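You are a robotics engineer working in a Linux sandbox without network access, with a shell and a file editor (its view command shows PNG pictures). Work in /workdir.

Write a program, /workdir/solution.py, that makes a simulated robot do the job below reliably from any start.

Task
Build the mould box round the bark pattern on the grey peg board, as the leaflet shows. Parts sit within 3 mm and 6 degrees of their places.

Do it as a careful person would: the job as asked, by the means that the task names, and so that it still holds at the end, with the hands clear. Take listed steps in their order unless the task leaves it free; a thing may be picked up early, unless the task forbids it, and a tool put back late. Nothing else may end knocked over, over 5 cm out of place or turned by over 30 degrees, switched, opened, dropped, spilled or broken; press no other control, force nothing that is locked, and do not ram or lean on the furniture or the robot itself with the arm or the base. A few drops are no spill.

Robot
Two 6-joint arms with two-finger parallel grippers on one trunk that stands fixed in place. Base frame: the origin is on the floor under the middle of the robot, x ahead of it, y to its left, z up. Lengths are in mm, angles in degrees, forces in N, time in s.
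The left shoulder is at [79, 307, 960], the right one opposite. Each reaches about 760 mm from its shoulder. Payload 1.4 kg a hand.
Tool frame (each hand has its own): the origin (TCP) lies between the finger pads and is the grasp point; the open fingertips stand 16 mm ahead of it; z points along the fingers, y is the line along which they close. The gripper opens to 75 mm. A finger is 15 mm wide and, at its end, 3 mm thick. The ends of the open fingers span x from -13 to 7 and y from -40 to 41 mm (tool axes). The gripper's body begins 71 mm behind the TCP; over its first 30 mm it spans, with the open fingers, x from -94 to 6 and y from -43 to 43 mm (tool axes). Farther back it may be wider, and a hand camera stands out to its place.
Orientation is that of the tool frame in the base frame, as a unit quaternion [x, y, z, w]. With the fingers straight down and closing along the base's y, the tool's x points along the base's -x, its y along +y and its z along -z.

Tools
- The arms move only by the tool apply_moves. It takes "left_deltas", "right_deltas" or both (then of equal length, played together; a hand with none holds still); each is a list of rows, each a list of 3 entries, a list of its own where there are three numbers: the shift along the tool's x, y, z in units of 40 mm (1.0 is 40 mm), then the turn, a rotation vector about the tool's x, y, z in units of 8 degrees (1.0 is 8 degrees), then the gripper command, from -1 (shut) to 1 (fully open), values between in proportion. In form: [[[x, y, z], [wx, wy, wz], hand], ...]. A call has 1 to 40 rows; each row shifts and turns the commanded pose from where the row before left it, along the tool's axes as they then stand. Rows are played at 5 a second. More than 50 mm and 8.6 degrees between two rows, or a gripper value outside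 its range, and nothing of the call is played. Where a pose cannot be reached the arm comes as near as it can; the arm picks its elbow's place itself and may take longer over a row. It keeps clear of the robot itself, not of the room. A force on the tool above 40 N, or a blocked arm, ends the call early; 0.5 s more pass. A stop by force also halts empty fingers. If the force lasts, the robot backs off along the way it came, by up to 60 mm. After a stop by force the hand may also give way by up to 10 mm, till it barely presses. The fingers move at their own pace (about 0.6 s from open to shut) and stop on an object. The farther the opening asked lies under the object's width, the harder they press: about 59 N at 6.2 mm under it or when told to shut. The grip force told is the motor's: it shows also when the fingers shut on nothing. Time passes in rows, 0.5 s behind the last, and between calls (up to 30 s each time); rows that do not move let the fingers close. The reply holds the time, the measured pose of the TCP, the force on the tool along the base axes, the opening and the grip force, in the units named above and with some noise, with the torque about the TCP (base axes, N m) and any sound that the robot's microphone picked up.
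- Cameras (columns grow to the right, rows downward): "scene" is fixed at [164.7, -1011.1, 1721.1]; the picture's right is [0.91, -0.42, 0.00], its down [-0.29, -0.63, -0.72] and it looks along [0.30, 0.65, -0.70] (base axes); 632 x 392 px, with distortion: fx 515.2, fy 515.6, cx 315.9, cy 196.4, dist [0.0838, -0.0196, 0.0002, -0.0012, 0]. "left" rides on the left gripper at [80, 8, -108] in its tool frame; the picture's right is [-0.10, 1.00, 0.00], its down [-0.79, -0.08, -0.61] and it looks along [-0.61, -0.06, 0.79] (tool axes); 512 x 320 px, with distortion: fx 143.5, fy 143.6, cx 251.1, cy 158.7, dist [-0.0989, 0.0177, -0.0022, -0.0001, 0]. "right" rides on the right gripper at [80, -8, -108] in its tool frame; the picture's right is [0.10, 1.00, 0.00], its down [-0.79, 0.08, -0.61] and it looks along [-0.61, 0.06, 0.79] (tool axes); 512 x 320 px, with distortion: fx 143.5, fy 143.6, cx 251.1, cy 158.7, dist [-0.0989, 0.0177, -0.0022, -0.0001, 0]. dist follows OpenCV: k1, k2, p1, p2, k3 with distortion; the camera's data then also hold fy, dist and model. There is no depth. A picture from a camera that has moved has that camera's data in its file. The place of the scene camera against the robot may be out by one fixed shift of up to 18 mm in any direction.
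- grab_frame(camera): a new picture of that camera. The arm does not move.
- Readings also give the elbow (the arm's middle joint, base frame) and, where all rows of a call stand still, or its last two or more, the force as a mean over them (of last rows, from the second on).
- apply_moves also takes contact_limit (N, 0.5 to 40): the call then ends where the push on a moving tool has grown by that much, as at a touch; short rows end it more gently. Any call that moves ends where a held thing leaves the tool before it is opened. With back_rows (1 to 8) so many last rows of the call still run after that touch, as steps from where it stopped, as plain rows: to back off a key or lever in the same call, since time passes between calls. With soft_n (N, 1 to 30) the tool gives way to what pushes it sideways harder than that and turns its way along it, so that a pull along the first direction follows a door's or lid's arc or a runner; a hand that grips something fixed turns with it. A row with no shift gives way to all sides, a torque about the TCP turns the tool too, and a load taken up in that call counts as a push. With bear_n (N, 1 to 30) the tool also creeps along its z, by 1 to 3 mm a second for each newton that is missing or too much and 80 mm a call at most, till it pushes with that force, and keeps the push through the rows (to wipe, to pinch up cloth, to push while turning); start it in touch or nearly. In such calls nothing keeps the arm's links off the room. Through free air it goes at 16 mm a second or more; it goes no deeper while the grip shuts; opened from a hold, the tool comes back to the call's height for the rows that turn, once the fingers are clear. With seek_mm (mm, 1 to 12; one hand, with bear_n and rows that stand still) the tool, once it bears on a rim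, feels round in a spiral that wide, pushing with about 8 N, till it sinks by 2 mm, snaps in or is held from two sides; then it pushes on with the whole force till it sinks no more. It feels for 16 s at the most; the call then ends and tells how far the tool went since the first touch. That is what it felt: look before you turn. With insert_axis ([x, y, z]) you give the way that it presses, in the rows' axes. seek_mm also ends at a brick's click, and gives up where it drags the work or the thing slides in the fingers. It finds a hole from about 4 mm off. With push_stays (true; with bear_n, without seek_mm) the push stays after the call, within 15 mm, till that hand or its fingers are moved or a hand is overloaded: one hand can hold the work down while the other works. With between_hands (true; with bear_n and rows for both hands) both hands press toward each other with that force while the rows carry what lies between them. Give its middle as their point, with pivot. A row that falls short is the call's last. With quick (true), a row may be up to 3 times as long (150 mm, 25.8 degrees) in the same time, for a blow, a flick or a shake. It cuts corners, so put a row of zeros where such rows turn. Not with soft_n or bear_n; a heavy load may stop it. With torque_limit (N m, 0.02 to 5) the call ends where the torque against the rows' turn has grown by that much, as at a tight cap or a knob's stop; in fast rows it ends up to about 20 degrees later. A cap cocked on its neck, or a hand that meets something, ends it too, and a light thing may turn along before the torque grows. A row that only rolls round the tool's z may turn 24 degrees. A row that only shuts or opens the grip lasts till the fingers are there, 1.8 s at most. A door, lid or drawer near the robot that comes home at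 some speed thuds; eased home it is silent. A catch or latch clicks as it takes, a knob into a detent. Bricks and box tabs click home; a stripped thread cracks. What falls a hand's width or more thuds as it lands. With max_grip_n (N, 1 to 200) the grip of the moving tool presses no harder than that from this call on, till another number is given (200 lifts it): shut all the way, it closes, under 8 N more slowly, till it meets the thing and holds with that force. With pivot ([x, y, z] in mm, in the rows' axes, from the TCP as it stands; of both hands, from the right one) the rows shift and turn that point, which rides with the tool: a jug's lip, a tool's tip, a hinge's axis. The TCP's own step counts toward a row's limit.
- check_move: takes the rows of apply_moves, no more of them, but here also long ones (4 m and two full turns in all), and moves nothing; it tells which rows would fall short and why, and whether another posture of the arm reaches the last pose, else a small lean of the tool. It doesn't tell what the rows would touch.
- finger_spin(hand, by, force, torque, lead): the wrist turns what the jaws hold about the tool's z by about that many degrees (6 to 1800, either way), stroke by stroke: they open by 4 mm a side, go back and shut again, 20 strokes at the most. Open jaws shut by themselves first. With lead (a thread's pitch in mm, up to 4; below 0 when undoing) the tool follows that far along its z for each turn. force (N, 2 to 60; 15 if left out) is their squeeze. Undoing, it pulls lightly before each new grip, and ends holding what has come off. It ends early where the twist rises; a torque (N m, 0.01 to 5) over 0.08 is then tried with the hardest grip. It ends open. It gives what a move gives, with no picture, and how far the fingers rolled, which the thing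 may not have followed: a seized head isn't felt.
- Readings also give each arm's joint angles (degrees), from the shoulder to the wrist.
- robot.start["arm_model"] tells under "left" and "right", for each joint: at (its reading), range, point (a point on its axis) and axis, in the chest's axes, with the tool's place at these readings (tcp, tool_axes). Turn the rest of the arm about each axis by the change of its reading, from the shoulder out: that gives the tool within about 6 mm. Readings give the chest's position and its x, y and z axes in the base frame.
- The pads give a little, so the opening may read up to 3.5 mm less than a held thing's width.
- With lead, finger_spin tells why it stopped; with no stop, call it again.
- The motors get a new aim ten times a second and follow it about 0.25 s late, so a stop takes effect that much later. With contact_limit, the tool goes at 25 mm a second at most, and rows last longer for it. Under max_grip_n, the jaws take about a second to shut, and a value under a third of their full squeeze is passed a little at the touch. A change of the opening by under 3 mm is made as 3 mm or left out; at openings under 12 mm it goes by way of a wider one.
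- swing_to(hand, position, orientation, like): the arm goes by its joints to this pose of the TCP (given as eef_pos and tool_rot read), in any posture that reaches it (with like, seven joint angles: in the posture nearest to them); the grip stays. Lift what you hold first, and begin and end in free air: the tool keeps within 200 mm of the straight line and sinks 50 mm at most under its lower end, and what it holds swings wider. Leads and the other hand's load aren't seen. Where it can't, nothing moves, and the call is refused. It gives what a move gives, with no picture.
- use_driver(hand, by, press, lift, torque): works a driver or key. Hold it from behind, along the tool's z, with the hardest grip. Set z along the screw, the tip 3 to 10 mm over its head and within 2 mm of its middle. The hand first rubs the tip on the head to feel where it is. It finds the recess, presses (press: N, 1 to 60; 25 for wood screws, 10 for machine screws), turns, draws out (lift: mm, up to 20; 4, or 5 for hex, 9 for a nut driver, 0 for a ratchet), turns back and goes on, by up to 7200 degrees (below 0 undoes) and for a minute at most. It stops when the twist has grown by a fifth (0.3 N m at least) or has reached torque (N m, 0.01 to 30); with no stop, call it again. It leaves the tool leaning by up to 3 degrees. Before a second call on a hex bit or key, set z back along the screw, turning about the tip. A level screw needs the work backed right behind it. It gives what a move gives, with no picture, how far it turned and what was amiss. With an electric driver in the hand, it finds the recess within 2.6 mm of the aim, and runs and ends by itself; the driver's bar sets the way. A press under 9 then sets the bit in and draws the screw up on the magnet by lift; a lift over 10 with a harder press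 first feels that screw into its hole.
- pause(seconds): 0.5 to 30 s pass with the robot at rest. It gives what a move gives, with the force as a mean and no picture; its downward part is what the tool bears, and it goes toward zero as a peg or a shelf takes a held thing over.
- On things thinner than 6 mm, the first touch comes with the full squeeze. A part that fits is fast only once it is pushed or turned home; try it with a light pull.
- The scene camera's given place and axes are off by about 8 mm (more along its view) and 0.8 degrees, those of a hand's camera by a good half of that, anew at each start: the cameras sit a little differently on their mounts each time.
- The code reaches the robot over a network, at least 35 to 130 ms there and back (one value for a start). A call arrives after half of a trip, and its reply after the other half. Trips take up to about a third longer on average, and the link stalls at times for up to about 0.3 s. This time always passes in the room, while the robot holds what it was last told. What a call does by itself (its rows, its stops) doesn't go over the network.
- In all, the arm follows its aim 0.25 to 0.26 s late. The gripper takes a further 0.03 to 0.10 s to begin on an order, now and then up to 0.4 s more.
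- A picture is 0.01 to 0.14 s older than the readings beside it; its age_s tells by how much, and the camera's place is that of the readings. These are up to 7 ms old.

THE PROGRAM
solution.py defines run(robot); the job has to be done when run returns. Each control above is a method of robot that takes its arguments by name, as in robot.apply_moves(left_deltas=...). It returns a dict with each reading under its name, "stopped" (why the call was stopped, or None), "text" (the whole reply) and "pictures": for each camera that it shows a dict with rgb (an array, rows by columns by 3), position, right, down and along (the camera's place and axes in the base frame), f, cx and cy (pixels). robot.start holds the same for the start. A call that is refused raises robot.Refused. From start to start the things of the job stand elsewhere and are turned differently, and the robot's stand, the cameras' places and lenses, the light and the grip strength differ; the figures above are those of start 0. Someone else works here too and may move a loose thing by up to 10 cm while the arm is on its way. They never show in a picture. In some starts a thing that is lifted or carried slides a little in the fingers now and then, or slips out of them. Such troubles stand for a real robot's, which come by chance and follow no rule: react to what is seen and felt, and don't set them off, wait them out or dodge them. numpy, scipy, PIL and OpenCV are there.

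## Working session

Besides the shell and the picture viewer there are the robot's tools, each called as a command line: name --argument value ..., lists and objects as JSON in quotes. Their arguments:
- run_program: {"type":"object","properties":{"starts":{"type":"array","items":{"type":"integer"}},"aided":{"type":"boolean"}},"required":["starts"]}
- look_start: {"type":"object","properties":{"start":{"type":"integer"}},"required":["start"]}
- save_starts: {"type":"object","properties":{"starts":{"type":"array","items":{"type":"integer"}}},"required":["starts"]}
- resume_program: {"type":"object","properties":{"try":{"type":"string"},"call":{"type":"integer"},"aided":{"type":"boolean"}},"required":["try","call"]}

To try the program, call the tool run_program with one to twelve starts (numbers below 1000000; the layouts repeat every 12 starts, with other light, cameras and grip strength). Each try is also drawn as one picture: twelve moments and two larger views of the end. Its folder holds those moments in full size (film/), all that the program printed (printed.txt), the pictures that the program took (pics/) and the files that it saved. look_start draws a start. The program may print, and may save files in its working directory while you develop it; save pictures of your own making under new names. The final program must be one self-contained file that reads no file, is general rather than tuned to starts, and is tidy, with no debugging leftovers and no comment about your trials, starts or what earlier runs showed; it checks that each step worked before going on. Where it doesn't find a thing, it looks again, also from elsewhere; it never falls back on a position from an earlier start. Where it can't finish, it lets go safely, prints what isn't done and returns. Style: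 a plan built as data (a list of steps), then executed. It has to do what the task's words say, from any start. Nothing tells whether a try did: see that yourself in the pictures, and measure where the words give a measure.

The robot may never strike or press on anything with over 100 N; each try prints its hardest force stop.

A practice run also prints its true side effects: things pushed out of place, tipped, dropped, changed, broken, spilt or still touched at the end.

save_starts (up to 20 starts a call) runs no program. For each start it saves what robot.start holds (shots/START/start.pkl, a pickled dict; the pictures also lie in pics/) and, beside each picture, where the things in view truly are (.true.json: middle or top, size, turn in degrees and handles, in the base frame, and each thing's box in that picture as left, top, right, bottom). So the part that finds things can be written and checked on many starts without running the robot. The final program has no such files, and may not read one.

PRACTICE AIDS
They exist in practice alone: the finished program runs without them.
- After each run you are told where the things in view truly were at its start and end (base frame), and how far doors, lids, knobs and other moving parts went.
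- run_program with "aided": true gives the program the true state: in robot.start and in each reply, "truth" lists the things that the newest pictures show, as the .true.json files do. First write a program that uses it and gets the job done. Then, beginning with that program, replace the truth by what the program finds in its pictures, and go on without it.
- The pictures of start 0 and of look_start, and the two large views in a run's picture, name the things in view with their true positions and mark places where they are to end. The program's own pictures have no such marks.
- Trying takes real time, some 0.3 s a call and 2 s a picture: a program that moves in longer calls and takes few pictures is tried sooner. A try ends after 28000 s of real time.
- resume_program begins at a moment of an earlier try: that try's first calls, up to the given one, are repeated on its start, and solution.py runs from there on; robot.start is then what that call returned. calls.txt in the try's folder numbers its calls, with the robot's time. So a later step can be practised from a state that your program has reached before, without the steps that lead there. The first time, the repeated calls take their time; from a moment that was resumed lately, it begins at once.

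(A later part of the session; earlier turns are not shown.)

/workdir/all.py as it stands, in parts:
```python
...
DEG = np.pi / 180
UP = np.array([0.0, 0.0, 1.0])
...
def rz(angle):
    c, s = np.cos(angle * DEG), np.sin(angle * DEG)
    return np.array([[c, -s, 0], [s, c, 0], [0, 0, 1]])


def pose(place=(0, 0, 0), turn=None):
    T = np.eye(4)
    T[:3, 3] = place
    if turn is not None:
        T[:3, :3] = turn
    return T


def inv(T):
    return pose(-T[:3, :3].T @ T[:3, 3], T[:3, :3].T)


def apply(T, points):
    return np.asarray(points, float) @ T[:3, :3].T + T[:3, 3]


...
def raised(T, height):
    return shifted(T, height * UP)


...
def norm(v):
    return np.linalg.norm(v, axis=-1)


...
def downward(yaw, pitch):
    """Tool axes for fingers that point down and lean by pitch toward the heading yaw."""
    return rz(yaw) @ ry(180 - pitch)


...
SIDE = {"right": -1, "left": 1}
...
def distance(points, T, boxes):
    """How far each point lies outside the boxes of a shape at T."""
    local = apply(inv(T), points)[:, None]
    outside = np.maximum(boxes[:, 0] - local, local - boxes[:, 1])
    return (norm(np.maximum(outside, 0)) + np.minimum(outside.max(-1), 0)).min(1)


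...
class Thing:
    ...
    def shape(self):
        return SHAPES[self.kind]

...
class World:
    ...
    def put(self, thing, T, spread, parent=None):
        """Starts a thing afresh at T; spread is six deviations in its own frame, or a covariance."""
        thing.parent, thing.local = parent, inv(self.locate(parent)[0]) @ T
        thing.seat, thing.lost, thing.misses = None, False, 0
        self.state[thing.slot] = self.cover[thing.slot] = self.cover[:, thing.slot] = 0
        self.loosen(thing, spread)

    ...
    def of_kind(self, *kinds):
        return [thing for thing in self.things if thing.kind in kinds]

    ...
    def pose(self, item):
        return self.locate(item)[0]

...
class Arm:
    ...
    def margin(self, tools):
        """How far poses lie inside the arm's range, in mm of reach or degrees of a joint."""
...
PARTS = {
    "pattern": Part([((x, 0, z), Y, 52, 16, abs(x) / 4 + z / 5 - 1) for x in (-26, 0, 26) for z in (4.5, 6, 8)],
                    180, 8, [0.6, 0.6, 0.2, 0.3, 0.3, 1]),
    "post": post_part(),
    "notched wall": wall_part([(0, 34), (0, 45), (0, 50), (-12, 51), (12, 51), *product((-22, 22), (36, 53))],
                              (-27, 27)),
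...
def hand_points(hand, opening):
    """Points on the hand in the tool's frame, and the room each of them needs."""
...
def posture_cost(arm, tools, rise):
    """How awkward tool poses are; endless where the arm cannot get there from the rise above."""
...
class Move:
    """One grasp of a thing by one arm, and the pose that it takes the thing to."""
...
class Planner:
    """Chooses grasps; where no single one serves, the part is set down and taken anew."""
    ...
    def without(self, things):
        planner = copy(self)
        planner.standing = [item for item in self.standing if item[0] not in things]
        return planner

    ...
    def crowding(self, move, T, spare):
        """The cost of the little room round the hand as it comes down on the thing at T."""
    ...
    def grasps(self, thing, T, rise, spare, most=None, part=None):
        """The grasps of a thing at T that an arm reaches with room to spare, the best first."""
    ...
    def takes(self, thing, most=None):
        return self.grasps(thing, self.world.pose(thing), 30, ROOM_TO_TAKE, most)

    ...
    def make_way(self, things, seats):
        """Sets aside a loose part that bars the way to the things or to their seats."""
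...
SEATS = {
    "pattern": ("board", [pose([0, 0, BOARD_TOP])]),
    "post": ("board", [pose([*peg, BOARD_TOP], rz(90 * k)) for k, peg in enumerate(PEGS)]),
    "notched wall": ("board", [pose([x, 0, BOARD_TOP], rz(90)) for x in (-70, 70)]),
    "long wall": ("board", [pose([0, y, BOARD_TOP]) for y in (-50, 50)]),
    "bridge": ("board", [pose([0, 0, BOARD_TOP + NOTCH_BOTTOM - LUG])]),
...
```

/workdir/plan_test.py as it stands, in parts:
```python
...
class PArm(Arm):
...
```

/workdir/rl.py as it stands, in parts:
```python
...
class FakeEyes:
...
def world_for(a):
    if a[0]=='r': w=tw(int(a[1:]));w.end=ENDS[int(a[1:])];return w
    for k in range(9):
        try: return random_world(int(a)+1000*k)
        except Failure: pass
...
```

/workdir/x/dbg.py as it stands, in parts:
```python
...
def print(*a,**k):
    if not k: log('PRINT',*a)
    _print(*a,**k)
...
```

View /workdir/v/a.png

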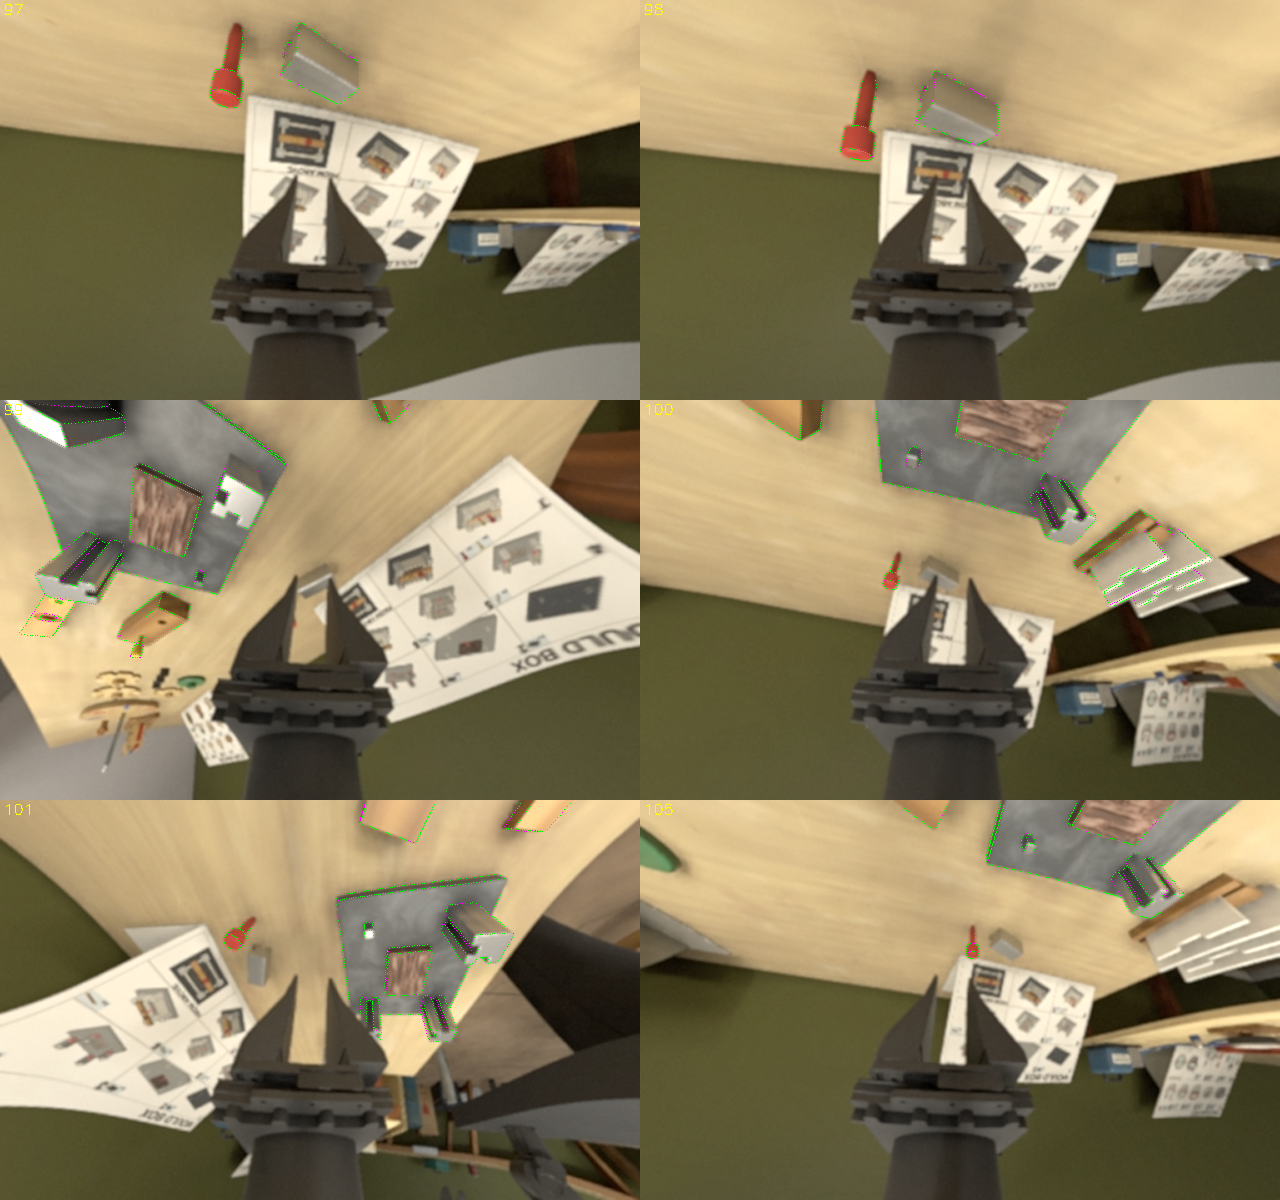

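```bash
cd /workdir && cat slk.py | head -50; echo ------; cat t87.py | head -40; echo -----; head -40 mock.py; grep -v "pic \|settled\|watch\|cands" runs/034_start156/debug.txt | sed -n '16,45p' | cut -c1-200
```

```text
from show import *
import re
def view_of(e,wood):
    v=mkview(e);v.mask_hand(e['mount'])
    uv,seen=v.shows(apply(inv(e['camera']),TABLE_GRID+e['table']*UP))
    c=v.rgb[uv[seen,1].astype(int),uv[seen,0].astype(int)].astype(float);r,g,b=c.T;c=c[(r>1.05*g)&(g>1.12*b)&(g>.74*r)]
    if len(c)>100: l=c.sum(1);wood[e['h']]=np.median(c[l>=np.percentile(l,40)],0)
    v.balance(wood[e['h']]);v.hands=e['hands'];return v
def cases(run,step=1):
    P=load(run);wood={};lines={int(m[1]):l for l in open(glob.glob(f'runs/{run}')[0]+'/debug.txt') if (m:=re.search(r'pic (\d+) ',l))}
    for i,e in enumerate(P):
        if 'world' not in e: continue
        v=view_of(e,wood)
        if i<14 or i%step or re.search(r'/s(9|20)|\*board',lines[i]): continue
        for m in re.finditer(r' ([*?]?)([a-zA-Z ]+?)(\d+):([0-9.]+)',lines[i].split(e['h'])[1]):
            k=int(m[3])
            if m[1]=='*' or k==0: continue
            kind,T,lost=e['world'][k];held='inhand' in lines[i] and (e['load']==kind or e['load'] is None)
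            tool=inv(e['mount']) if e['load'] else (e['hands'][0][0])
            held=held and norm((inv(tool)@T@pose(SHAPES[kind].middle))[:3,3])<70
            if 'wall' in kind and e['load']==kind: continue
            yield i,e,v,k,kind,T,held,tool
if __name__=='__main__':
    rng=np.random.default_rng(int(sys.argv[1]));out=[]
    for run in sys.argv[2:]:
        for i,e,v,k,kind,T,held,tool in cases(run):
            sh=SHAPES[kind];bl=v.hands+[(X,SHAPES[kk].boxes) for j,(kk,X,l) in enumerate(e['world']) if j!=k and not l]
            sight=Sight(v,bl,v.free_between if held and e['load'] else None)
            W=e['camera']@T
            def slack(a):
                if held: return seen_from(inv(tool)@T,in_hand(a,min(a,12)))
                size=norm(sh.high[:2]-sh.low[:2]);return seen_from(pose(turn=W[:3,:3]),on_table(a,min(a,12)*min(1.2,70/size)))
            base=np.diag(np.square([.7,.7,.6,.4,.4,.5]))
            for moved in (0,rng.choice([3,5,8,14])):
                d=rng.multivariate_normal(np.zeros(6),base*.5+slack(moved)*(moved>0));E=T@twist(d);rec=[]
                dist=lambda A,B:(norm(apply(inv(A)@B,sh.corners if 'pin' not in kind else [[0,0,0],[0,0,68.]])-(sh.corners if 'pin' not in kind else [[0,0,0],[0,0,68.]]))).mean()
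                t0=time.time()
                for a in (0,3,9,20):
                    S=base+slack(a)*(a>0);f=fit_pose(sight,sh,E,S)
                    if f is None: rec.append(None);continue
                    x=untwist(inv(E)@f.pose);rec.append(dict(slack=a,sup=f.support,n=len(f.points),tr=f.points.trust.sum(),err=dist(f.pose,T),move=dist(f.pose,E),mah=x@np.linalg.solve(S,x),t=time.time()-t0));t0=time.time()
                out.append(dict(run=run,i=i,kind=kind,held=held,own=bool(e['load']),off=dist(E,T),moved=moved,fits=rec))
    pickle.dump(out,open(f'/tmp/slk{sys.argv[1]}.pkl','wb'))
------
from dr import *
for seed in map(int,sys.argv[1:]):
    L,w,t,seat,rng=case(seed);T=w.pose(t);arms=[PArm(w,h) for h in SIDE]
    p=Planner(FakeEyes(w,arms,280));takes=p.takes(t);leaves=p.leaves(t,seat);part=PARTS[t.kind]
    stages,room=zip(*(p.free_spots(t.shape,side,4) for side in part.sides));places=np.concatenate(stages)
    print(seed,t.kind,'stages',[len(s) for s in stages], 'T row z',T[2,:3].round(2),'stage',[s[0][2,:].round(2) for s in stages])
    best={(l.arm,l.family):l for l in sorted(leaves,key=lambda l:-l.cost)}
    nexts=[replace(l,thing=t,grasp=part.grasps[l.family]) for l in best.values()]
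    onward,after=p.easiest(nexts,stages);there,take=p.easiest(takes,stages)
    print(' finite onward',np.isfinite(onward).sum(),'there',np.isfinite(there).sum(),'both',np.isfinite(onward+there).sum())
    print(' closing of takes',{tuple(m.grasp[:3,1].round(2)) for m in takes},' of nexts',{tuple(m.grasp[:3,1].round(2)) for m in nexts})
    tot=onward+there
    for k in np.argsort(tot)[:4]:
        print('  ',tot[k].round(1),places[k][:3,3].round(),p.crowding(take[k],places[k],ROOM_TO_LEAVE),p.crowding(after[k],places[k],ROOM_TO_TAKE),after[k].grasp[:3,3].round(1),after[k].grasp[:3,2].round(2))
-----
import sys,pickle,os
os.makedirs('/tmp/m',exist_ok=True)
exec(open('/workdir/solution.py').read())
class Mock:
    class Refused(Exception):pass
    def __init__(s,n):
        s.start=pickle.load(open(f'/workdir/shots/{n}/start.pkl','rb'));s.q={};s.c={};s.g={h:75. for h in SIDE};s.rng=np.random.default_rng(0);s.n=0
        s.start['truth']=[t for t in __import__('json').load(open(f'/workdir/shots/{n}/pics/000_scene.true.json'))['things']]
        for h in SIDE: s.c[h]=pose(s.start[h+'_eef_pos'],Rotation.from_quat(s.start[h+'_tool_rot']).as_matrix());s.q[h]=inverse(h,s.c[h])[0]
    def reply(s):
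        o={'stopped':None,'text':'','pictures':{},'clock':0};s.n+=1
        for h in SIDE:
            q=s.q[h];m=-SIDE[h];T=forward(h,q)
            o.update({h+'_joint angles':np.round([m*q[0],q[1],0,q[2],q[3],m*q[4]+90,m*q[5]],1),h+'_eef_pos':T[:3,3],h+'_tool_rot':Rotation.from_matrix(T[:3,:3]).as_quat(),h+'_gripper_width':s.g[h],h+'_force':[0,0,0],h+'_grip_force':0})
        return o
    def track(s,h):
        q,sp=inverse(h,s.c[h]);assert sp>-0.01,'unreachable';w=PLAY*s.rng.uniform(.85,1.15,6);s.q[h]=np.clip(s.q[h],q-w,q+w)
    def apply_moves(s,left_deltas=None,right_deltas=None,**k):
        for h,rows in(('left',left_deltas),('right',right_deltas)):
            if rows is None:continue
            assert 1<=len(rows)<=40
            for a,b,g in rows:
                assert norm(np.array(a))*40<=50 and norm(np.array(b))*8<=8.6
                s.c[h]=s.c[h]@twist(np.r_[np.array(a)*40,np.array(b)*8]);s.track(h);s.g[h]=37.5*(g+1)
        return s.reply()
    def swing_to(s,hand,position,orientation,like=None):
        s.c[hand]=pose(position,Rotation.from_quat(orientation).as_matrix());s.track(hand);return s.reply()
    def grab_frame(s,camera): return {'pictures':{camera:s.start['pictures'][camera]},'truth':s.start['truth']}
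os.chdir('/tmp/m');m=Mock(int(sys.argv[1]) if len(sys.argv)>1 else 0);run(m);print('calls',m.n)
[122 173s] BERTH [ 483.7 -164.2  736.4] yaw -84 tilt 0 -> [ 483.7 -164.2  736.4] yaw -84 tilt 0
[122 173s] PICK pattern6 right [411.3  52.3 737.3] yaw -56 tilt 0 pitch 15>15 tcp [ 4.1  0.  21.5] cost 2.3 -> [ 483.6 -164.2  758.4] yaw -84 tilt 0 seat
[134 215s]   hold 51.2 [-0.6  0.  -1.  -0.4 -0.5 -0. ]
[157 245s]   pressed [ 2.1 -0.6 19.1] lag [-0.   2.3  1.3 -3.1  0.4  0.4] F [2.5, 0.4, 8.8] open 51.2
[168 254s]   pressed [-0.2  0.3 11.2] lag [-0.2  2.   0.5 -2.  -0.6  0.4] F [-0.1, -0.2, 5.1] open 51.2
[174 259s]   SEATED pattern6 [0.2 0.5 1.6 1.1 0.2 0.2]
[174 259s] PICK post10 right [ 660.1 -133.3  737.4] yaw -63 tilt 0 pitch 40>40 tcp [ 0.  0. 36.] cost 3.9 -> [ 426.3 -100.   758.9] yaw -84 tilt 0 seat
[184 281s]    votes post12 [ 0.   0.9  0.5 -0.1 -1.3 -0.9 -0.3 -0.7]
[186 285s]   hold 29.5 [-1.5 -0.3 -1.3  0.4 -0.2  0. ]
[189 287s]    votes post12 [0. 0. 0. 0. 0. 0. 0. 0.]
[190 290s]    !! stopped in row 5 (right hand): the held thing left the tool; the commanded pose is now the measured one []
[190 290s] PRINT Setback: the right arm stopped in row 5 (right hand): the held thing left the tool; the commanded pose is now the measured one.
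[191 291s]    !! stopped (right hand): the held thing left the tool; the commanded pose is now the measured one []
[205 309s] ADOPT post10 [ 830.1 -215.2  792.3] yaw 98 tilt 141
[205 309s]       truth {'centre': [707.0, -161.0, 755.0], 'yaw': -19.0, 'tilt': 90} est centre [ 809.5 -215.8  766.6]
[205 309s] PICK post11 right [ 688.6 -340.9  737.8] yaw -38 tilt 0 pitch 45>45 tcp [ 0.  0. 36.] cost 5.1 -> [ 442.  -239.5  759.3] yaw 6 tilt 0 seat
[215 350s]   hold 29.5 [-2.2  0.6 -2.5  0.1 -0.1  0. ]
[238 380s]   pressed [ 0.6 -0.4  0.5] lag [-0.1  0.4  0.4 -2.  -0.4 -0.3] F [-0.1, 0.2, 2.1] open 29.5
[239 381s]   pressed [0.4 0.1 9.8] lag [-0.1  2.4  0.5 -3.8 -0.4  0.3] F [-6.6, -0.4, 14.2] open 29.5
[245 386s]   SEATED post11 [ 0.7 -0.2  0.9  0.2 -0.3  0.2]
[245 386s] PICK post9 right [ 417.3 -519.5  738.2] yaw -82 tilt 0 pitch 15>15 tcp [ 0.  0. 36.] cost 1.5 -> [ 426.6 -100.4  759.9] yaw -84 tilt 0 seat
[262 410s]   hold 29.5 [ 1.2  0.5  1.5 -0.   0.5 -0.2]
[282 438s]   pressed [-0.7  0.2 -1. ] lag [-0.4  0.6 -0.  -0.1 -0.5 -0.5] F [1.0, 0.0, 0.3] open 29.5
[283 440s]   pressed [-0.1 -0.1  9.5] lag [-0.4  1.7  0.7 -1.8 -0.5 -0.5] F [2.2, 0.4, 6.7] open 29.5
[289 445s]   SEATED post9 [-0.1 -0.2  0.9 -0.3  0.  -0.8]
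[289 445s] PRINT Setback: no hand can take the post as it seems to lie.
[328 506s] ADOPT post10 [ 770.3 -420.3  738.4] yaw 170 tilt 1
[328 506s]       truth {'centre': [764.0, -420.0, 773.0], 'yaw': 170.0, 'tilt': 0} est centre [ 770.7 -420.4  771.4]
[328 506s] ADOPT sprue13 [ 703.2 -234.6  737.8] yaw 8 tilt 0
[328 506s]       truth {'centre': [698.0, -235.0, 774.0], 'yaw': 170.0, 'tilt': 0} est centre [ 703.  -234.7  771.8]
```

```bash
cd /workdir && cat src/i_traffic.py; sed -n 1,204p src/f_eyes.py | grep -n "def \|^class\|^[A-Z]" ; grep -n "def bare" -A28 src/f_eyes.py; grep -n "def downward" -A8 src/a_geometry.py
```

```text
# ---------------------------------------------------------------------- moving about

PARK = {"right": pose([250, -400, 1030], downward(0, 15)), "left": pose([260, 340, 1030], downward(0, 15))}
OPEN_AIR = np.array([[170, -540, 0], [630, 300, 1300]])
WATCH_POSES = np.array([pose([x, y, 0], downward(yaw, pitch)) for x, y, yaw, pitch
                        in product(range(210, 561, 35), range(-460, 261, 35), range(-150, 151, 25), (0, 25))])


class Traffic:
    """Keeps the arms above the things and out of each other's way: one works, the other is parked or watches."""

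    def __init__(self, eyes):
        self.eyes, self.world, self.arms = eyes, eyes.world, eyes.arms
        self.worker = self.watcher = None

    @property
    def on_duty(self):
        return [arm for arm in (self.worker, self.watcher) if arm]

    def headroom(self, arm):
        """A function of the tool's pose: how far the hand and its load are above everything else."""
        world = self.world
        top = max([apply(world.pose(thing), thing.shape.corners)[:, 2].max() for thing in world.things if thing.stands]
                  + [world.table + 75])
        points, needs = hand_points(arm.hand, FULL_OPENING)
        if arm.load:
            points, needs = np.r_[points, apply(arm.load.local, arm.load.shape.corners)], np.r_[needs, np.full(8, 10)]
        return lambda tool: (apply(tool, points)[:, 2] - needs).min() - top - 22

    def rise(self, arm):
        missing = -self.headroom(arm)(arm.tool)
        if missing > 4:
            arm.line(arm.eased(raised(arm.tool, missing)))

    def park(self, arm):
        self.rise(arm)
        arm.swing(PARK[arm.hand], self.headroom(arm))

    def clear_for(self, arm):
        """Parks whichever arm would be in this one's way."""
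        if self.watcher:
            self.park(self.watcher)
            self.watcher = None
        if self.worker not in (None, arm):
            self.park(self.worker)
        self.worker = arm

    def travel(self, arm, goal):
        """Brings the hand over the goal, above everything."""
        self.clear_for(arm)
        self.rise(arm)
        room = self.headroom(arm)
        arm.swing(arm.eased(raised(goal, max(0, -room(goal)))), room)

    def watch(self, tools):
        """Brings the other hand to where it sees the worker's load from the side, clear of these tool poses."""
        worker, world = self.worker, self.world
        arm = next(arm for arm in self.arms if arm is not worker)
        room, load = self.headroom(arm), apply(tools[0] @ worker.load.local, worker.load.shape.corners)
        poses = WATCH_POSES[norm(WATCH_POSES[:, :2, 3] - load.mean(0)[:2]) < 330]
        poses[:, 2, 3] = -min(room(T) for T in WATCH_POSES[:2])
        poses = poses[(arm.margin(poses) > 6) & (arm.setbacks_near(poses) == 0)]
        cameras = poses @ world.mount(arm.hand)
        rays = load - cameras[:, None, :3, 3]
        shown = next(view for view in self.eyes.views if view.arm is arm).shows(rays @ cameras[:, :3, :3])[1].mean(1)
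        side_on = np.minimum(abs(unit(rays.mean(1)) @ tools[0][:3, 1]), 0.8)
        worth = shown ** 2 * side_on * (250 / np.maximum(norm(rays.mean(1)), 200)) ** 2
        postures = [arm_points(worker, worker.joints_for(T)) for T in tools + [worker.tool]]
        others, keep = map(np.concatenate, zip(*postures))

        def is_clear(joints):
            points, needs = arm_points(arm, joints)
            return (norm(points[:, None] - others) - needs[:, None] - keep).min() > 30

        for T in poses[np.argsort(-worth)[:np.sum(worth > 0.08)]]:
            hand = apply(T, hand_points(arm.hand, FULL_OPENING)[0])
            in_the_open = ((hand > OPEN_AIR[0]) & (hand < OPEN_AIR[1])).all()
            if in_the_open and all(map(is_clear, np.linspace(arm.joints_for(T), arm.joints, 7))):
                self.watcher, arm.grip = arm, 1.0
                arm.swing(T, room)
                return


3:FAINT_FIT, GOOD_FIT, SURE_FIT, CLEAR_FIT = 0.36, 0.52, 0.58, 0.65
4:SLACKS = 3, 8, 18
5:PADS = np.array([[x, 0, z] for x, z in ((0, 0), (0, 8), (0, 14), (-12, 4), (6, 4))], float)
6:OWN_VIEW_DOUBT = np.diag(np.square([0.7, 0, 0.7, 0, 1.5, 0]))
7:TWIN_SPREAD = np.diag(np.square([0.2, 0.2, 0.2, 0.2, 0.2, 0.2]))
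8:TABLE_GRID = level_grid(range(370, 700, 9), range(-480, 250, 9), 0).reshape(-1, 3)
11:def on_table(shift, turn):
16:def in_hand(shift, turn):
21:def seen_from(T, covariance):
27:def evidence(fits):
31:class Eyes:
34:    def __init__(self, robot, world, arms):
38:    def photograph(self, arms):
51:    def prepare(self, view):
66:    def table_colour(self, view):
76:    def slack(self, thing, amount):
84:    def sight(self, view, group):
87:    def fits(self, views, thing, move=EYE, slack=0.0):
95:    def search(self, views, thing, slack):
113:    def accept(self, thing, fits, slack=0.0):
130:    def vote(self, thing, fits):
152:    def track(self, views, thing, slacks=()):
173:    def look(self, arms, *focus):
184:    def bare(self, points):
197:    def table_end(self):
184:    def bare(self, points):
185-        """Where the pictures show the bare table."""
186-        wood, shown = np.zeros(len(points)), np.zeros(len(points))
187-        for view in self.views:
188-            camera = self.world.pose(view)
189-            local = apply(inv(camera), points)
190-            uv, seen = view.shows(local)
191-            seen &= norm(local) < 2 * (camera[2, 3] - self.world.table)
192-            light, blue, red = sample(view.colour, uv[None])[0].T
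193-            wood += seen & (light > 0.62) & (abs(blue) < 0.1) & (abs(red) < 0.07)
194-            shown += seen
195-        return (wood >= 2) & (wood > 0.3 * shown)
196-
197-    def table_end(self):
198-        """The y of the table's left edge."""
199-        grid = level_grid(range(400, 780, 10), range(150, 560, 4), self.world.table)
200-        share = self.bare(grid.reshape(-1, 3)).reshape(grid.shape[:2]).mean(1)
201-        share[np.argmin(np.r_[share > 0.05, False]):] = 0
202-        return grid[np.argmax(np.cumsum(share - 0.4)), 0, 1] + 2
203-
204-
110:def downward(yaw, pitch):
111-    """Tool axes for fingers that point down and lean by pitch toward the heading yaw."""
112-    return rz(yaw) @ ry(180 - pitch)
113-
114-
115-def level_grid(xs, ys, z):
116-    """Points at a height, with a row for each of the ys."""
117-    return np.stack(np.meshgrid(xs, ys, [float(z)]), -1)[:, :, 0]
118-
```

```bash
cd /workdir && cat dr.py; cat rl.py | head -40
```

```text
"""planning after drops: dr.py seed.."""
from rl import *
BERTHS={2:(506,64,15),4:(586,45,24),6:(537,-47,-57)}
KINDS=['post','post','post','sprue pin','vent pin','notched wall','long wall','bridge']
def case(seed):
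    rng=np.random.default_rng(seed);L=seed%12;kind=KINDS[(seed//12+seed)%8];w=world_for('r%d'%L);B=w.of_kind('board')[0]
    if L in BERTHS: w.put(B,pose([*BERTHS[L][:2],740],rz(BERTHS[L][2])),[1]*6)
    for k,(bs,sts) in SEATS.items():
        base=w.of_kind(bs)[0];things=list(rng.permutation(w.of_kind(k)));sts=[sts[i] for i in rng.permutation(len(sts))]
        n=len(things)-(k==kind)
        for t,s in list(zip(things,sts))[:n]: w.put(t,w.pose(base)@s,[1]*6,base);t.seat=t.local
        if k==kind: t=things[-1];seat=w.pose(base)@sts[-1];break
    sh=t.shape;start=w.pose(t)[:2,3]
    sides=[s for s in LOOKS[kind].sides if sh.resting(s)[1][2]<=1.3*sh.resting(s)[1][:2].min()]
    for i in range(5000):
        T=pose([*start+rng.normal(size=2)*(45+i/30),740],rz(rng.uniform(0,360)))@sh.resting(sides[rng.integers(len(sides))])[0]
        P=apply(T,sh.skin)
        if P[:,0].min()>250 and P[:,1].max()<w.end and all(distance(P,w.pose(o),o.shape.bulk[None]).min()>2 for o in w.things if o is not t): break
    if 'pin' in kind: T=T@pose(turn=rz(heading(T[2,:3])))
    w.put(t,T,[1]*6);return L,w,t,seat,rng
def solve(seed):
    L,w,t,seat,rng=case(seed);T=w.pose(t);c=apply(T,t.shape.middle);arms=[PArm(w,h) for h in SIDE];out=[];t0=time.time()
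    pit=lambda tl:np.degrees(np.arctan2(-tl[2,0],-tl[2,2]));res='LOOP'
    for n in range(8):
        p=Planner(FakeEyes(w,arms,280));m=p.next_move([t],[seat]);pre=''
        if m is NO_MOVE: m=p.slide(t);pre='='
        if m is NO_MOVE: m=p.make_way([t],[seat]);pre='~'
        if m is NO_MOVE: res='FAIL takes %d'%len(p.takes(t));break
        out.append('%s%s%.0f>%.0f/%.0f'%(pre,m.arm.hand[0],pit(w.pose(m.thing)@m.grasp),pit(m.target@m.grasp),m.cost))
        if m.seats: res='ok';break
        s=4 if pre=='=' else 1.2;c2=pose([*apply(m.target,m.thing.shape.middle)[:2],0])
        w.put(m.thing,c2@twist(rng.normal(size=6)*[s,s,0,0,0,s])@inv(c2)@m.target,[1]*6)
    h=min(SIDE,key=lambda h:norm(c-shoulder(h)));ax=T[:3,2 if 'wall' not in t.kind and t.kind!='bridge' else 0]
    print(seed,'L%d'%L,t.kind,'(%.0f,%.0f) r%.0f ax%.0f'%(*c[:2],norm((c-shoulder(h))[:2]),wrapped(heading(ax)-heading(c-shoulder(h)),180)),res,' '.join(out),'%.0fs'%(time.time()-t0),flush=True)
if __name__=='__main__':
    for s in sys.argv[1:]: solve(int(s))
"""planning on random layouts: rl.py first last | rl.py r N.. (real layouts)"""
from plan_test import *
def random_world(seed):
    rng=np.random.default_rng(seed);w=World();U=rng.uniform;ty=U(-22,8)
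    def add(k,T): w.add(k);w.put(w.things[-1],T,[1]*6)
    def place(k,f,reach=720):
        for _ in range(3000):
            x,y,yaw=f();T=pose([x,y,740],rz(yaw));sh=SHAPES[k]
            P=apply(T,sh.skin)*[1,1,0]+[0,0,748]
            if min(norm((T[:3,3]-shoulder(h))[:2]) for h in SIDE)>reach or P[:,0].min()<250: continue
            if all(distance(P,w.pose(b),b.shape.bulk[None]+[[0,0,-30],[0,0,0]]).min()>19 and distance(apply(w.pose(b),b.shape.skin)*[1,1,0]+[0,0,748],T,sh.bulk[None]).min()>19 for b in w.things): add(k,T);return T
        raise Failure()
    def rack():
        a=U(-22,3);r=U(495,535);return 60+r*np.cos(a*DEG),300+r*np.sin(a*DEG),90+ty+U(-15,10)
    R=place('rack',rack)
    place('board',lambda:(U(350,630),U(-180,40),ty+90*rng.integers(2)+U(-15,25)))
    for k,x in zip(['notched wall','long wall']*2,(-75,-25,25,75)): add(k,R@pose([x,0,6],rz(90)))
    K=place('pin block',lambda:(U(380,545),U(-450,-120),-90+U(-30,20)));add('vent pin',K@pose([30,0,5]))
    place('pattern',lambda:(U(340,545),U(-100,350),U(0,180)),490)
    place('bridge',lambda:(U(280,670),U(-480,0),90*rng.integers(2)+ty+U(-10,15)),650)
    for _ in range(4): place('post',lambda:(U(260,760),U(-530,0),U(0,360)))
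    place('sprue pin',lambda:(U(320,700),U(-520,-20),0),660)
    w.end=max(apply(w.pose(t),t.shape.corners)[:,1].max() for t in w.things)+max(8,U(-10,60))
    return w
class FakeEyes:
    def __init__(s,w,arms,x0): s.world,s.arms,s.x0=w,arms,x0
    def bare(s,P): return (P[:,0]>s.x0)&(P[:,1]<s.world.end)
    def table_end(s): return s.world.end
ENDS=[276,284,482,328,458,328,378,432,282,282,296,274]
def full(w,x0=300):
    arms=[PArm(w,h) for h in SIDE];B=w.of_kind('board')[0];out=[];pl=lambda:Planner(FakeEyes(w,arms,x0))
    pit=lambda tl:np.degrees(np.arctan2(-tl[2,0],-tl[2,2]))
    T=w.pose(B);b=pl().berth(B,T,[(k,[T@x for x in sts]) for k,(bs,sts) in SEATS.items() if bs=='board']);ok=True
    if differs(T,b,4,2):
        for _ in range(5):
            p=pl();P,bar=p.swept(B,b)
            if not bar: break
            m=p.clear_away(bar,P[::9])
            if m is NO_MOVE: out.append('CLEARFAIL');ok=False;break
            out.append('~%s/%.0f'%(m.thing.kind[:3],m.cost));w.put(m.thing,m.target,[1]*6)
```

```bash
cd /workdir && export OMP_NUM_THREADS=1 OPENBLAS_NUM_THREADS=1 && cat > t156.py <<'E'
from dr import *
w=world_for('r0');B=w.of_kind('board')[0];P=w.of_kind('post');sts=SEATS['post'][1];BT=w.pose(B)
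pat=w.of_kind('pattern')[0];w.put(pat,BT@SEATS['pattern'][1][0],[1]*6,B);pat.seat=pat.local
o=np.argsort([norm((BT@s)[:2,3]-[540,-228]) for s in sts]);seat=BT@sts[o[0]]
for t,k in zip(P[1:],o[1:]): w.put(t,BT@sts[k],[1]*6,B);t.seat=t.local
t=P[0];arms=[PArm(w,h) for h in SIDE];sp=w.of_kind('sprue pin')[0]
ax=np.array([np.cos(251*DEG),np.sin(251*DEG),0]);R=np.c_[-UP,np.cross(ax,-UP),ax]
T=pose([707,-161,755],R)@pose([0,0,-33]);w.put(t,T,[1]*6)
p=Planner(FakeEyes(w,arms,280));print('takes',len(p.takes(t)),'without sprue',len(p.without([sp]).takes(t)))
part=PARTS['post'];tools=T@part.grasps;a=[a for a in arms if a.hand=='right'][0]
lev=abs(tools[:,2,1])<0.15
for wd in (30,66):
    m=lev&(part.widths==wd)&(tools[:,2,2]<-.3);mg=np.minimum(a.margin(tools[m]),a.margin(np.array([raised(x,30) for x in tools[m]])));c=posture_cost(a,tools[m],30)
    for k in np.argsort(-mg)[:5]:
        g=np.nonzero(m)[0][k];mv=Move(0,t,a,part.grasps[g],wd,0)
        print(wd,'margin %.1f cost %.1f z %.2f'%(mg[k],c[k],tools[g][2,2]),tools[g][:3,3].round(),'crowd',p.crowding(mv,T,22),p.without([sp]).crowding(mv,T,22))
m=p.make_way([t],[seat]);print('make way',m.cost,m.thing and m.thing.kind)
E
python3 t156.py
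```

```text
takes 0 without sprue 0
30 margin -14.8 cost inf z -0.34 [ 696. -193.  759.] crowd inf inf
30 margin -15.5 cost inf z -0.34 [ 697. -189.  757.] crowd inf inf
30 margin -16.5 cost inf z -0.34 [ 699. -184.  755.] crowd inf inf
30 margin -17.2 cost inf z -0.34 [ 701. -179.  757.] crowd inf inf
30 margin -17.7 cost inf z -0.34 [ 701. -177.  755.] crowd inf inf
66 margin 42.9 cost 4.3 z -0.42 [ 696. -157.  760.] crowd inf inf
66 margin 42.3 cost inf z -0.34 [ 695. -157.  759.] crowd inf inf
66 margin 41.3 cost 4.3 z -0.42 [ 702. -159.  758.] crowd inf inf
66 margin 40.9 cost inf z -0.34 [ 702. -159.  757.] crowd inf inf
66 margin 38.9 cost 3.5 z -0.50 [ 696. -157.  762.] crowd inf inf
make way 199 None
```

```bash
cd /workdir && export OMP_NUM_THREADS=1 OPENBLAS_NUM_THREADS=1 && cat >> t156.py <<'E'
print()
m=lev&(part.widths==66)&(tools[:,2,2]<-.3)
for g in np.nonzero(m)[0]:
    mg=min(a.margin(tools[g]),a.margin(raised(tools[g],30)))
    if mg>-5:
        mv=Move(0,t,a,part.grasps[g],66,0);pts,nd=hand_points('right',66+22);W=apply(tools[g],pts)
        print('pitch %.0f margin %.1f cost %.1f'%(np.degrees(np.arccos(-tools[g][2,2])),mg,posture_cost(a,tools[g],30)),tools[g][:3,3].round(),'crowd',p.crowding(mv,T,22),p.without([sp]).crowding(mv,T,22),p.without([x for x in w.things if x is not t]).crowding(mv,T,22),'height %.1f'%(W[:,2]-nd-740).min(),
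          {o.kind:round((distance(W,w.pose(o),o.shape.boxes)-nd).min(),1) for o in w.things if (distance(W,w.pose(o),o.shape.boxes)-nd).min()<4})
E
python3 t156.py | tail -32
```

```text
takes 0 without sprue 0
30 margin -14.8 cost inf z -0.34 [ 696. -193.  759.] crowd inf inf
30 margin -15.5 cost inf z -0.34 [ 697. -189.  757.] crowd inf inf
30 margin -16.5 cost inf z -0.34 [ 699. -184.  755.] crowd inf inf
30 margin -17.2 cost inf z -0.34 [ 701. -179.  757.] crowd inf inf
30 margin -17.7 cost inf z -0.34 [ 701. -177.  755.] crowd inf inf
66 margin 42.9 cost 4.3 z -0.42 [ 696. -157.  760.] crowd inf inf
66 margin 42.3 cost inf z -0.34 [ 695. -157.  759.] crowd inf inf
66 margin 41.3 cost 4.3 z -0.42 [ 702. -159.  758.] crowd inf inf
66 margin 40.9 cost inf z -0.34 [ 702. -159.  757.] crowd inf inf
66 margin 38.9 cost 3.5 z -0.50 [ 696. -157.  762.] crowd inf inf
make way 199 None

pitch 70 margin 40.9 cost inf [ 702. -159.  757.] crowd inf inf inf height -51.3 {'board': np.float64(-7.2), 'post': np.float64(3.1)}
pitch 65 margin 41.3 cost 4.3 [ 702. -159.  758.] crowd inf inf inf height -38.3 {'board': np.float64(-10.1)}
pitch 60 margin 34.0 cost 3.6 [ 702. -159.  758.] crowd inf inf inf height -25.1 {'board': np.float64(-23.3)}
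pitch 55 margin 21.8 cost 3.1 [ 702. -159.  758.] crowd inf inf inf height -11.8 {'board': np.float64(-29.2), 'post': np.float64(-0.3)}
pitch 50 margin 7.7 cost 3.5 [ 703. -160.  759.] crowd inf inf 1.4348617905259868 height 1.6 {'board': np.float64(-20.4), 'post': np.float64(-1.1)}
pitch 70 margin 42.3 cost inf [ 695. -157.  759.] crowd inf inf inf height -48.9 {'board': np.float64(-13.3), 'post': np.float64(0.0)}
pitch 65 margin 42.9 cost 4.3 [ 696. -157.  760.] crowd inf inf inf height -35.4 {'board': np.float64(-14.3)}
pitch 60 margin 38.9 cost 3.5 [ 696. -157.  762.] crowd inf inf inf height -21.6 {'board': np.float64(-26.8), 'post': np.float64(0.3)}
pitch 55 margin 26.4 cost 3.0 [ 697. -158.  762.] crowd inf inf inf height -7.7 {'board': np.float64(-29.7), 'post': np.float64(-6.4)}
pitch 50 margin 11.6 cost 3.0 [ 698. -158.  763.] crowd inf inf 0.5000000000000084 height 6.1 {'board': np.float64(-15.9), 'post': np.float64(-6.0)}
pitch 45 margin -4.5 cost inf [ 698. -158.  764.] crowd inf inf 0.5000000000000084 height 7.9 {'board': np.float64(-2.2), 'post': np.float64(-4.1)}
```

```bash
cd /workdir && export OMP_NUM_THREADS=1 OPENBLAS_NUM_THREADS=1 && head -8 t156.py > t156b.py && cat >> t156b.py <<'E'
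p=Planner(FakeEyes(w,arms,280));a=[a for a in arms if a.hand=='right'][0]
c=np.array([707,-161,755.]);out=rz(-19)[:,0]
for yaw in (-49,-34,-19,-4,11):
  for pitch in (35,40,45,50,55):
    R=downward(yaw,pitch)
    # the fingers' lower edge passes 2 mm over the far top edge, the tip 7 mm beyond it
    for over in (7,):
        edge=c+15*out+17*UP
        tool=pose(edge-R@[7,0,16-over],R);mv=Move(0,t,a,inv(T)@tool,16,0)
        print(yaw,pitch,'margin %.1f'%min(a.margin(tool),a.margin(raised(tool,30))),'cost %.1f'%posture_cost(a,tool,30),'crowd %.1f'%p.crowding(mv,T,0),'%.1f'%p.without([sp]).crowding(mv,T,0), [round(p.crowding(mv,pose(T[:3,3]-d*rz(yaw)[:,0],T[:3,:3]),0),1) for d in (20,40,60)])
E
python3 t156b.py | tail -32; grep -n "FINGER_OUTER\|FINGER_INNER" src/*.py | head; grep -n "def post_shape" -A16 src/b_shapes.py
```

```text
-49 35 margin -100.2 cost inf crowd inf inf [inf, inf, inf]
-49 40 margin -90.5 cost inf crowd inf inf [inf, inf, inf]
-49 45 margin -81.1 cost inf crowd inf inf [inf, inf, inf]
-49 50 margin -71.9 cost inf crowd inf inf [inf, inf, inf]
-49 55 margin -63.0 cost inf crowd inf inf [inf, inf, inf]
-34 35 margin -77.3 cost inf crowd 1.0 1.0 [np.float64(1.0), np.float64(1.0), inf]
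-34 40 margin -62.5 cost inf crowd 0.9 0.9 [np.float64(0.9), inf, inf]
-34 45 margin -48.2 cost inf crowd 0.9 0.9 [np.float64(0.9), inf, inf]
-34 50 margin -34.3 cost inf crowd 0.8 0.8 [np.float64(0.8), inf, inf]
-34 55 margin -21.0 cost inf crowd 0.8 0.8 [inf, inf, inf]
-19 35 margin -60.2 cost inf crowd 0.7 0.7 [np.float64(0.7), inf, inf]
-19 40 margin -42.0 cost inf crowd 0.6 0.6 [inf, inf, inf]
-19 45 margin -24.3 cost inf crowd 0.6 0.6 [inf, inf, inf]
-19 50 margin -7.5 cost inf crowd 0.6 0.6 [inf, inf, inf]
-19 55 margin 8.3 cost 4.0 crowd inf inf [inf, inf, inf]
-4 35 margin -49.7 cost inf crowd 1.0 1.0 [np.float64(1.0), np.float64(1.0), np.float64(1.0)]
-4 40 margin -29.4 cost inf crowd 0.9 0.9 [np.float64(0.9), np.float64(0.9), np.float64(0.9)]
-4 45 margin -9.8 cost inf crowd 0.9 0.9 [np.float64(0.9), np.float64(0.9), np.float64(0.9)]
-4 50 margin 8.7 cost 3.3 crowd 0.8 0.8 [np.float64(0.8), np.float64(1.8), inf]
-4 55 margin 25.9 cost 3.0 crowd inf inf [inf, inf, inf]
11 35 margin -46.0 cost inf crowd inf inf [inf, inf, inf]
11 40 margin -25.0 cost inf crowd inf inf [inf, inf, inf]
11 45 margin -4.8 cost inf crowd inf inf [inf, inf, inf]
11 50 margin 14.3 cost 2.8 crowd inf inf [inf, inf, inf]
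11 55 margin 32.0 cost 2.9 crowd inf inf [inf, inf, inf]
src/b_shapes.py:211:FINGER_INNER = np.array([[-4.0, 0.3, 16.3], [-12.2, 0.2, 7.6], [-17.5, 0.4, 2.0], [-22.8, 0.8, -3.6],
src/b_shapes.py:213:FINGER_OUTER = np.array([[6.8, 2.6, 15.5], [6.9, 3.7, 7.2], [6.9, 4.9, -0.3], [7.0, 7.4, -10.7], [7.0, 9.0, -17.3],
src/b_shapes.py:219:    return [[(line + [0, opening / 2, 0]) * [1, side, 1] for line in (FINGER_INNER, FINGER_OUTER)]
src/g_planning.py:89:        thick = np.interp(-z, -FINGER_OUTER[:, 2], FINGER_OUTER[:, 1])
111:def post_shape():
112-    """The grooves open toward +x and +y."""
113-    outline = [(-12.6, -15), (15, -15), (15, -5), (8, -5), (8, 5), (15, 5), (15, 15), (5, 15), (5, 8), (-5, 8),
114-               (-5, 15), (-15, 15), (-15, -12.6)]
115-    boxes = [[[-14.5, -14.5, 0], [8, 8, 66]], [[-12, -15, 0], [15, -5, 66]], [[-15, -12, 0], [-5, 15, 66]],
116-             [[5, 5, 0], [15, 15, 66]]]
117-    socket = drawn(rect(11, 11), 0, 2.0, pose(turn=rx(180)))
118-    return Shape(prism(outline, 0, 66, (1, 0.6, 0.4), smooth=(0, 1, 6, 11, 12)) + socket, boxes)
119-
120-
121-def notched_wall_shape():
122-    n, z = 12.6, NOTCH_BOTTOM
123-    outline = [(-41, 0), (41, 0), (41, 62), (n, 62), (n, z), (-n, z), (-n, 62), (-41, 62)]
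124-    boxes = [box(82, 9, 0, z), [[-41, -4.5, z - 1], [-n, 4.5, 62]], [[n, -4.5, z - 1], [41, 4.5, 62]]]
125-    return Shape(prism(outline, -4.5, 4.5, frame=pose(turn=rx(90))), boxes)
126-
127-
```

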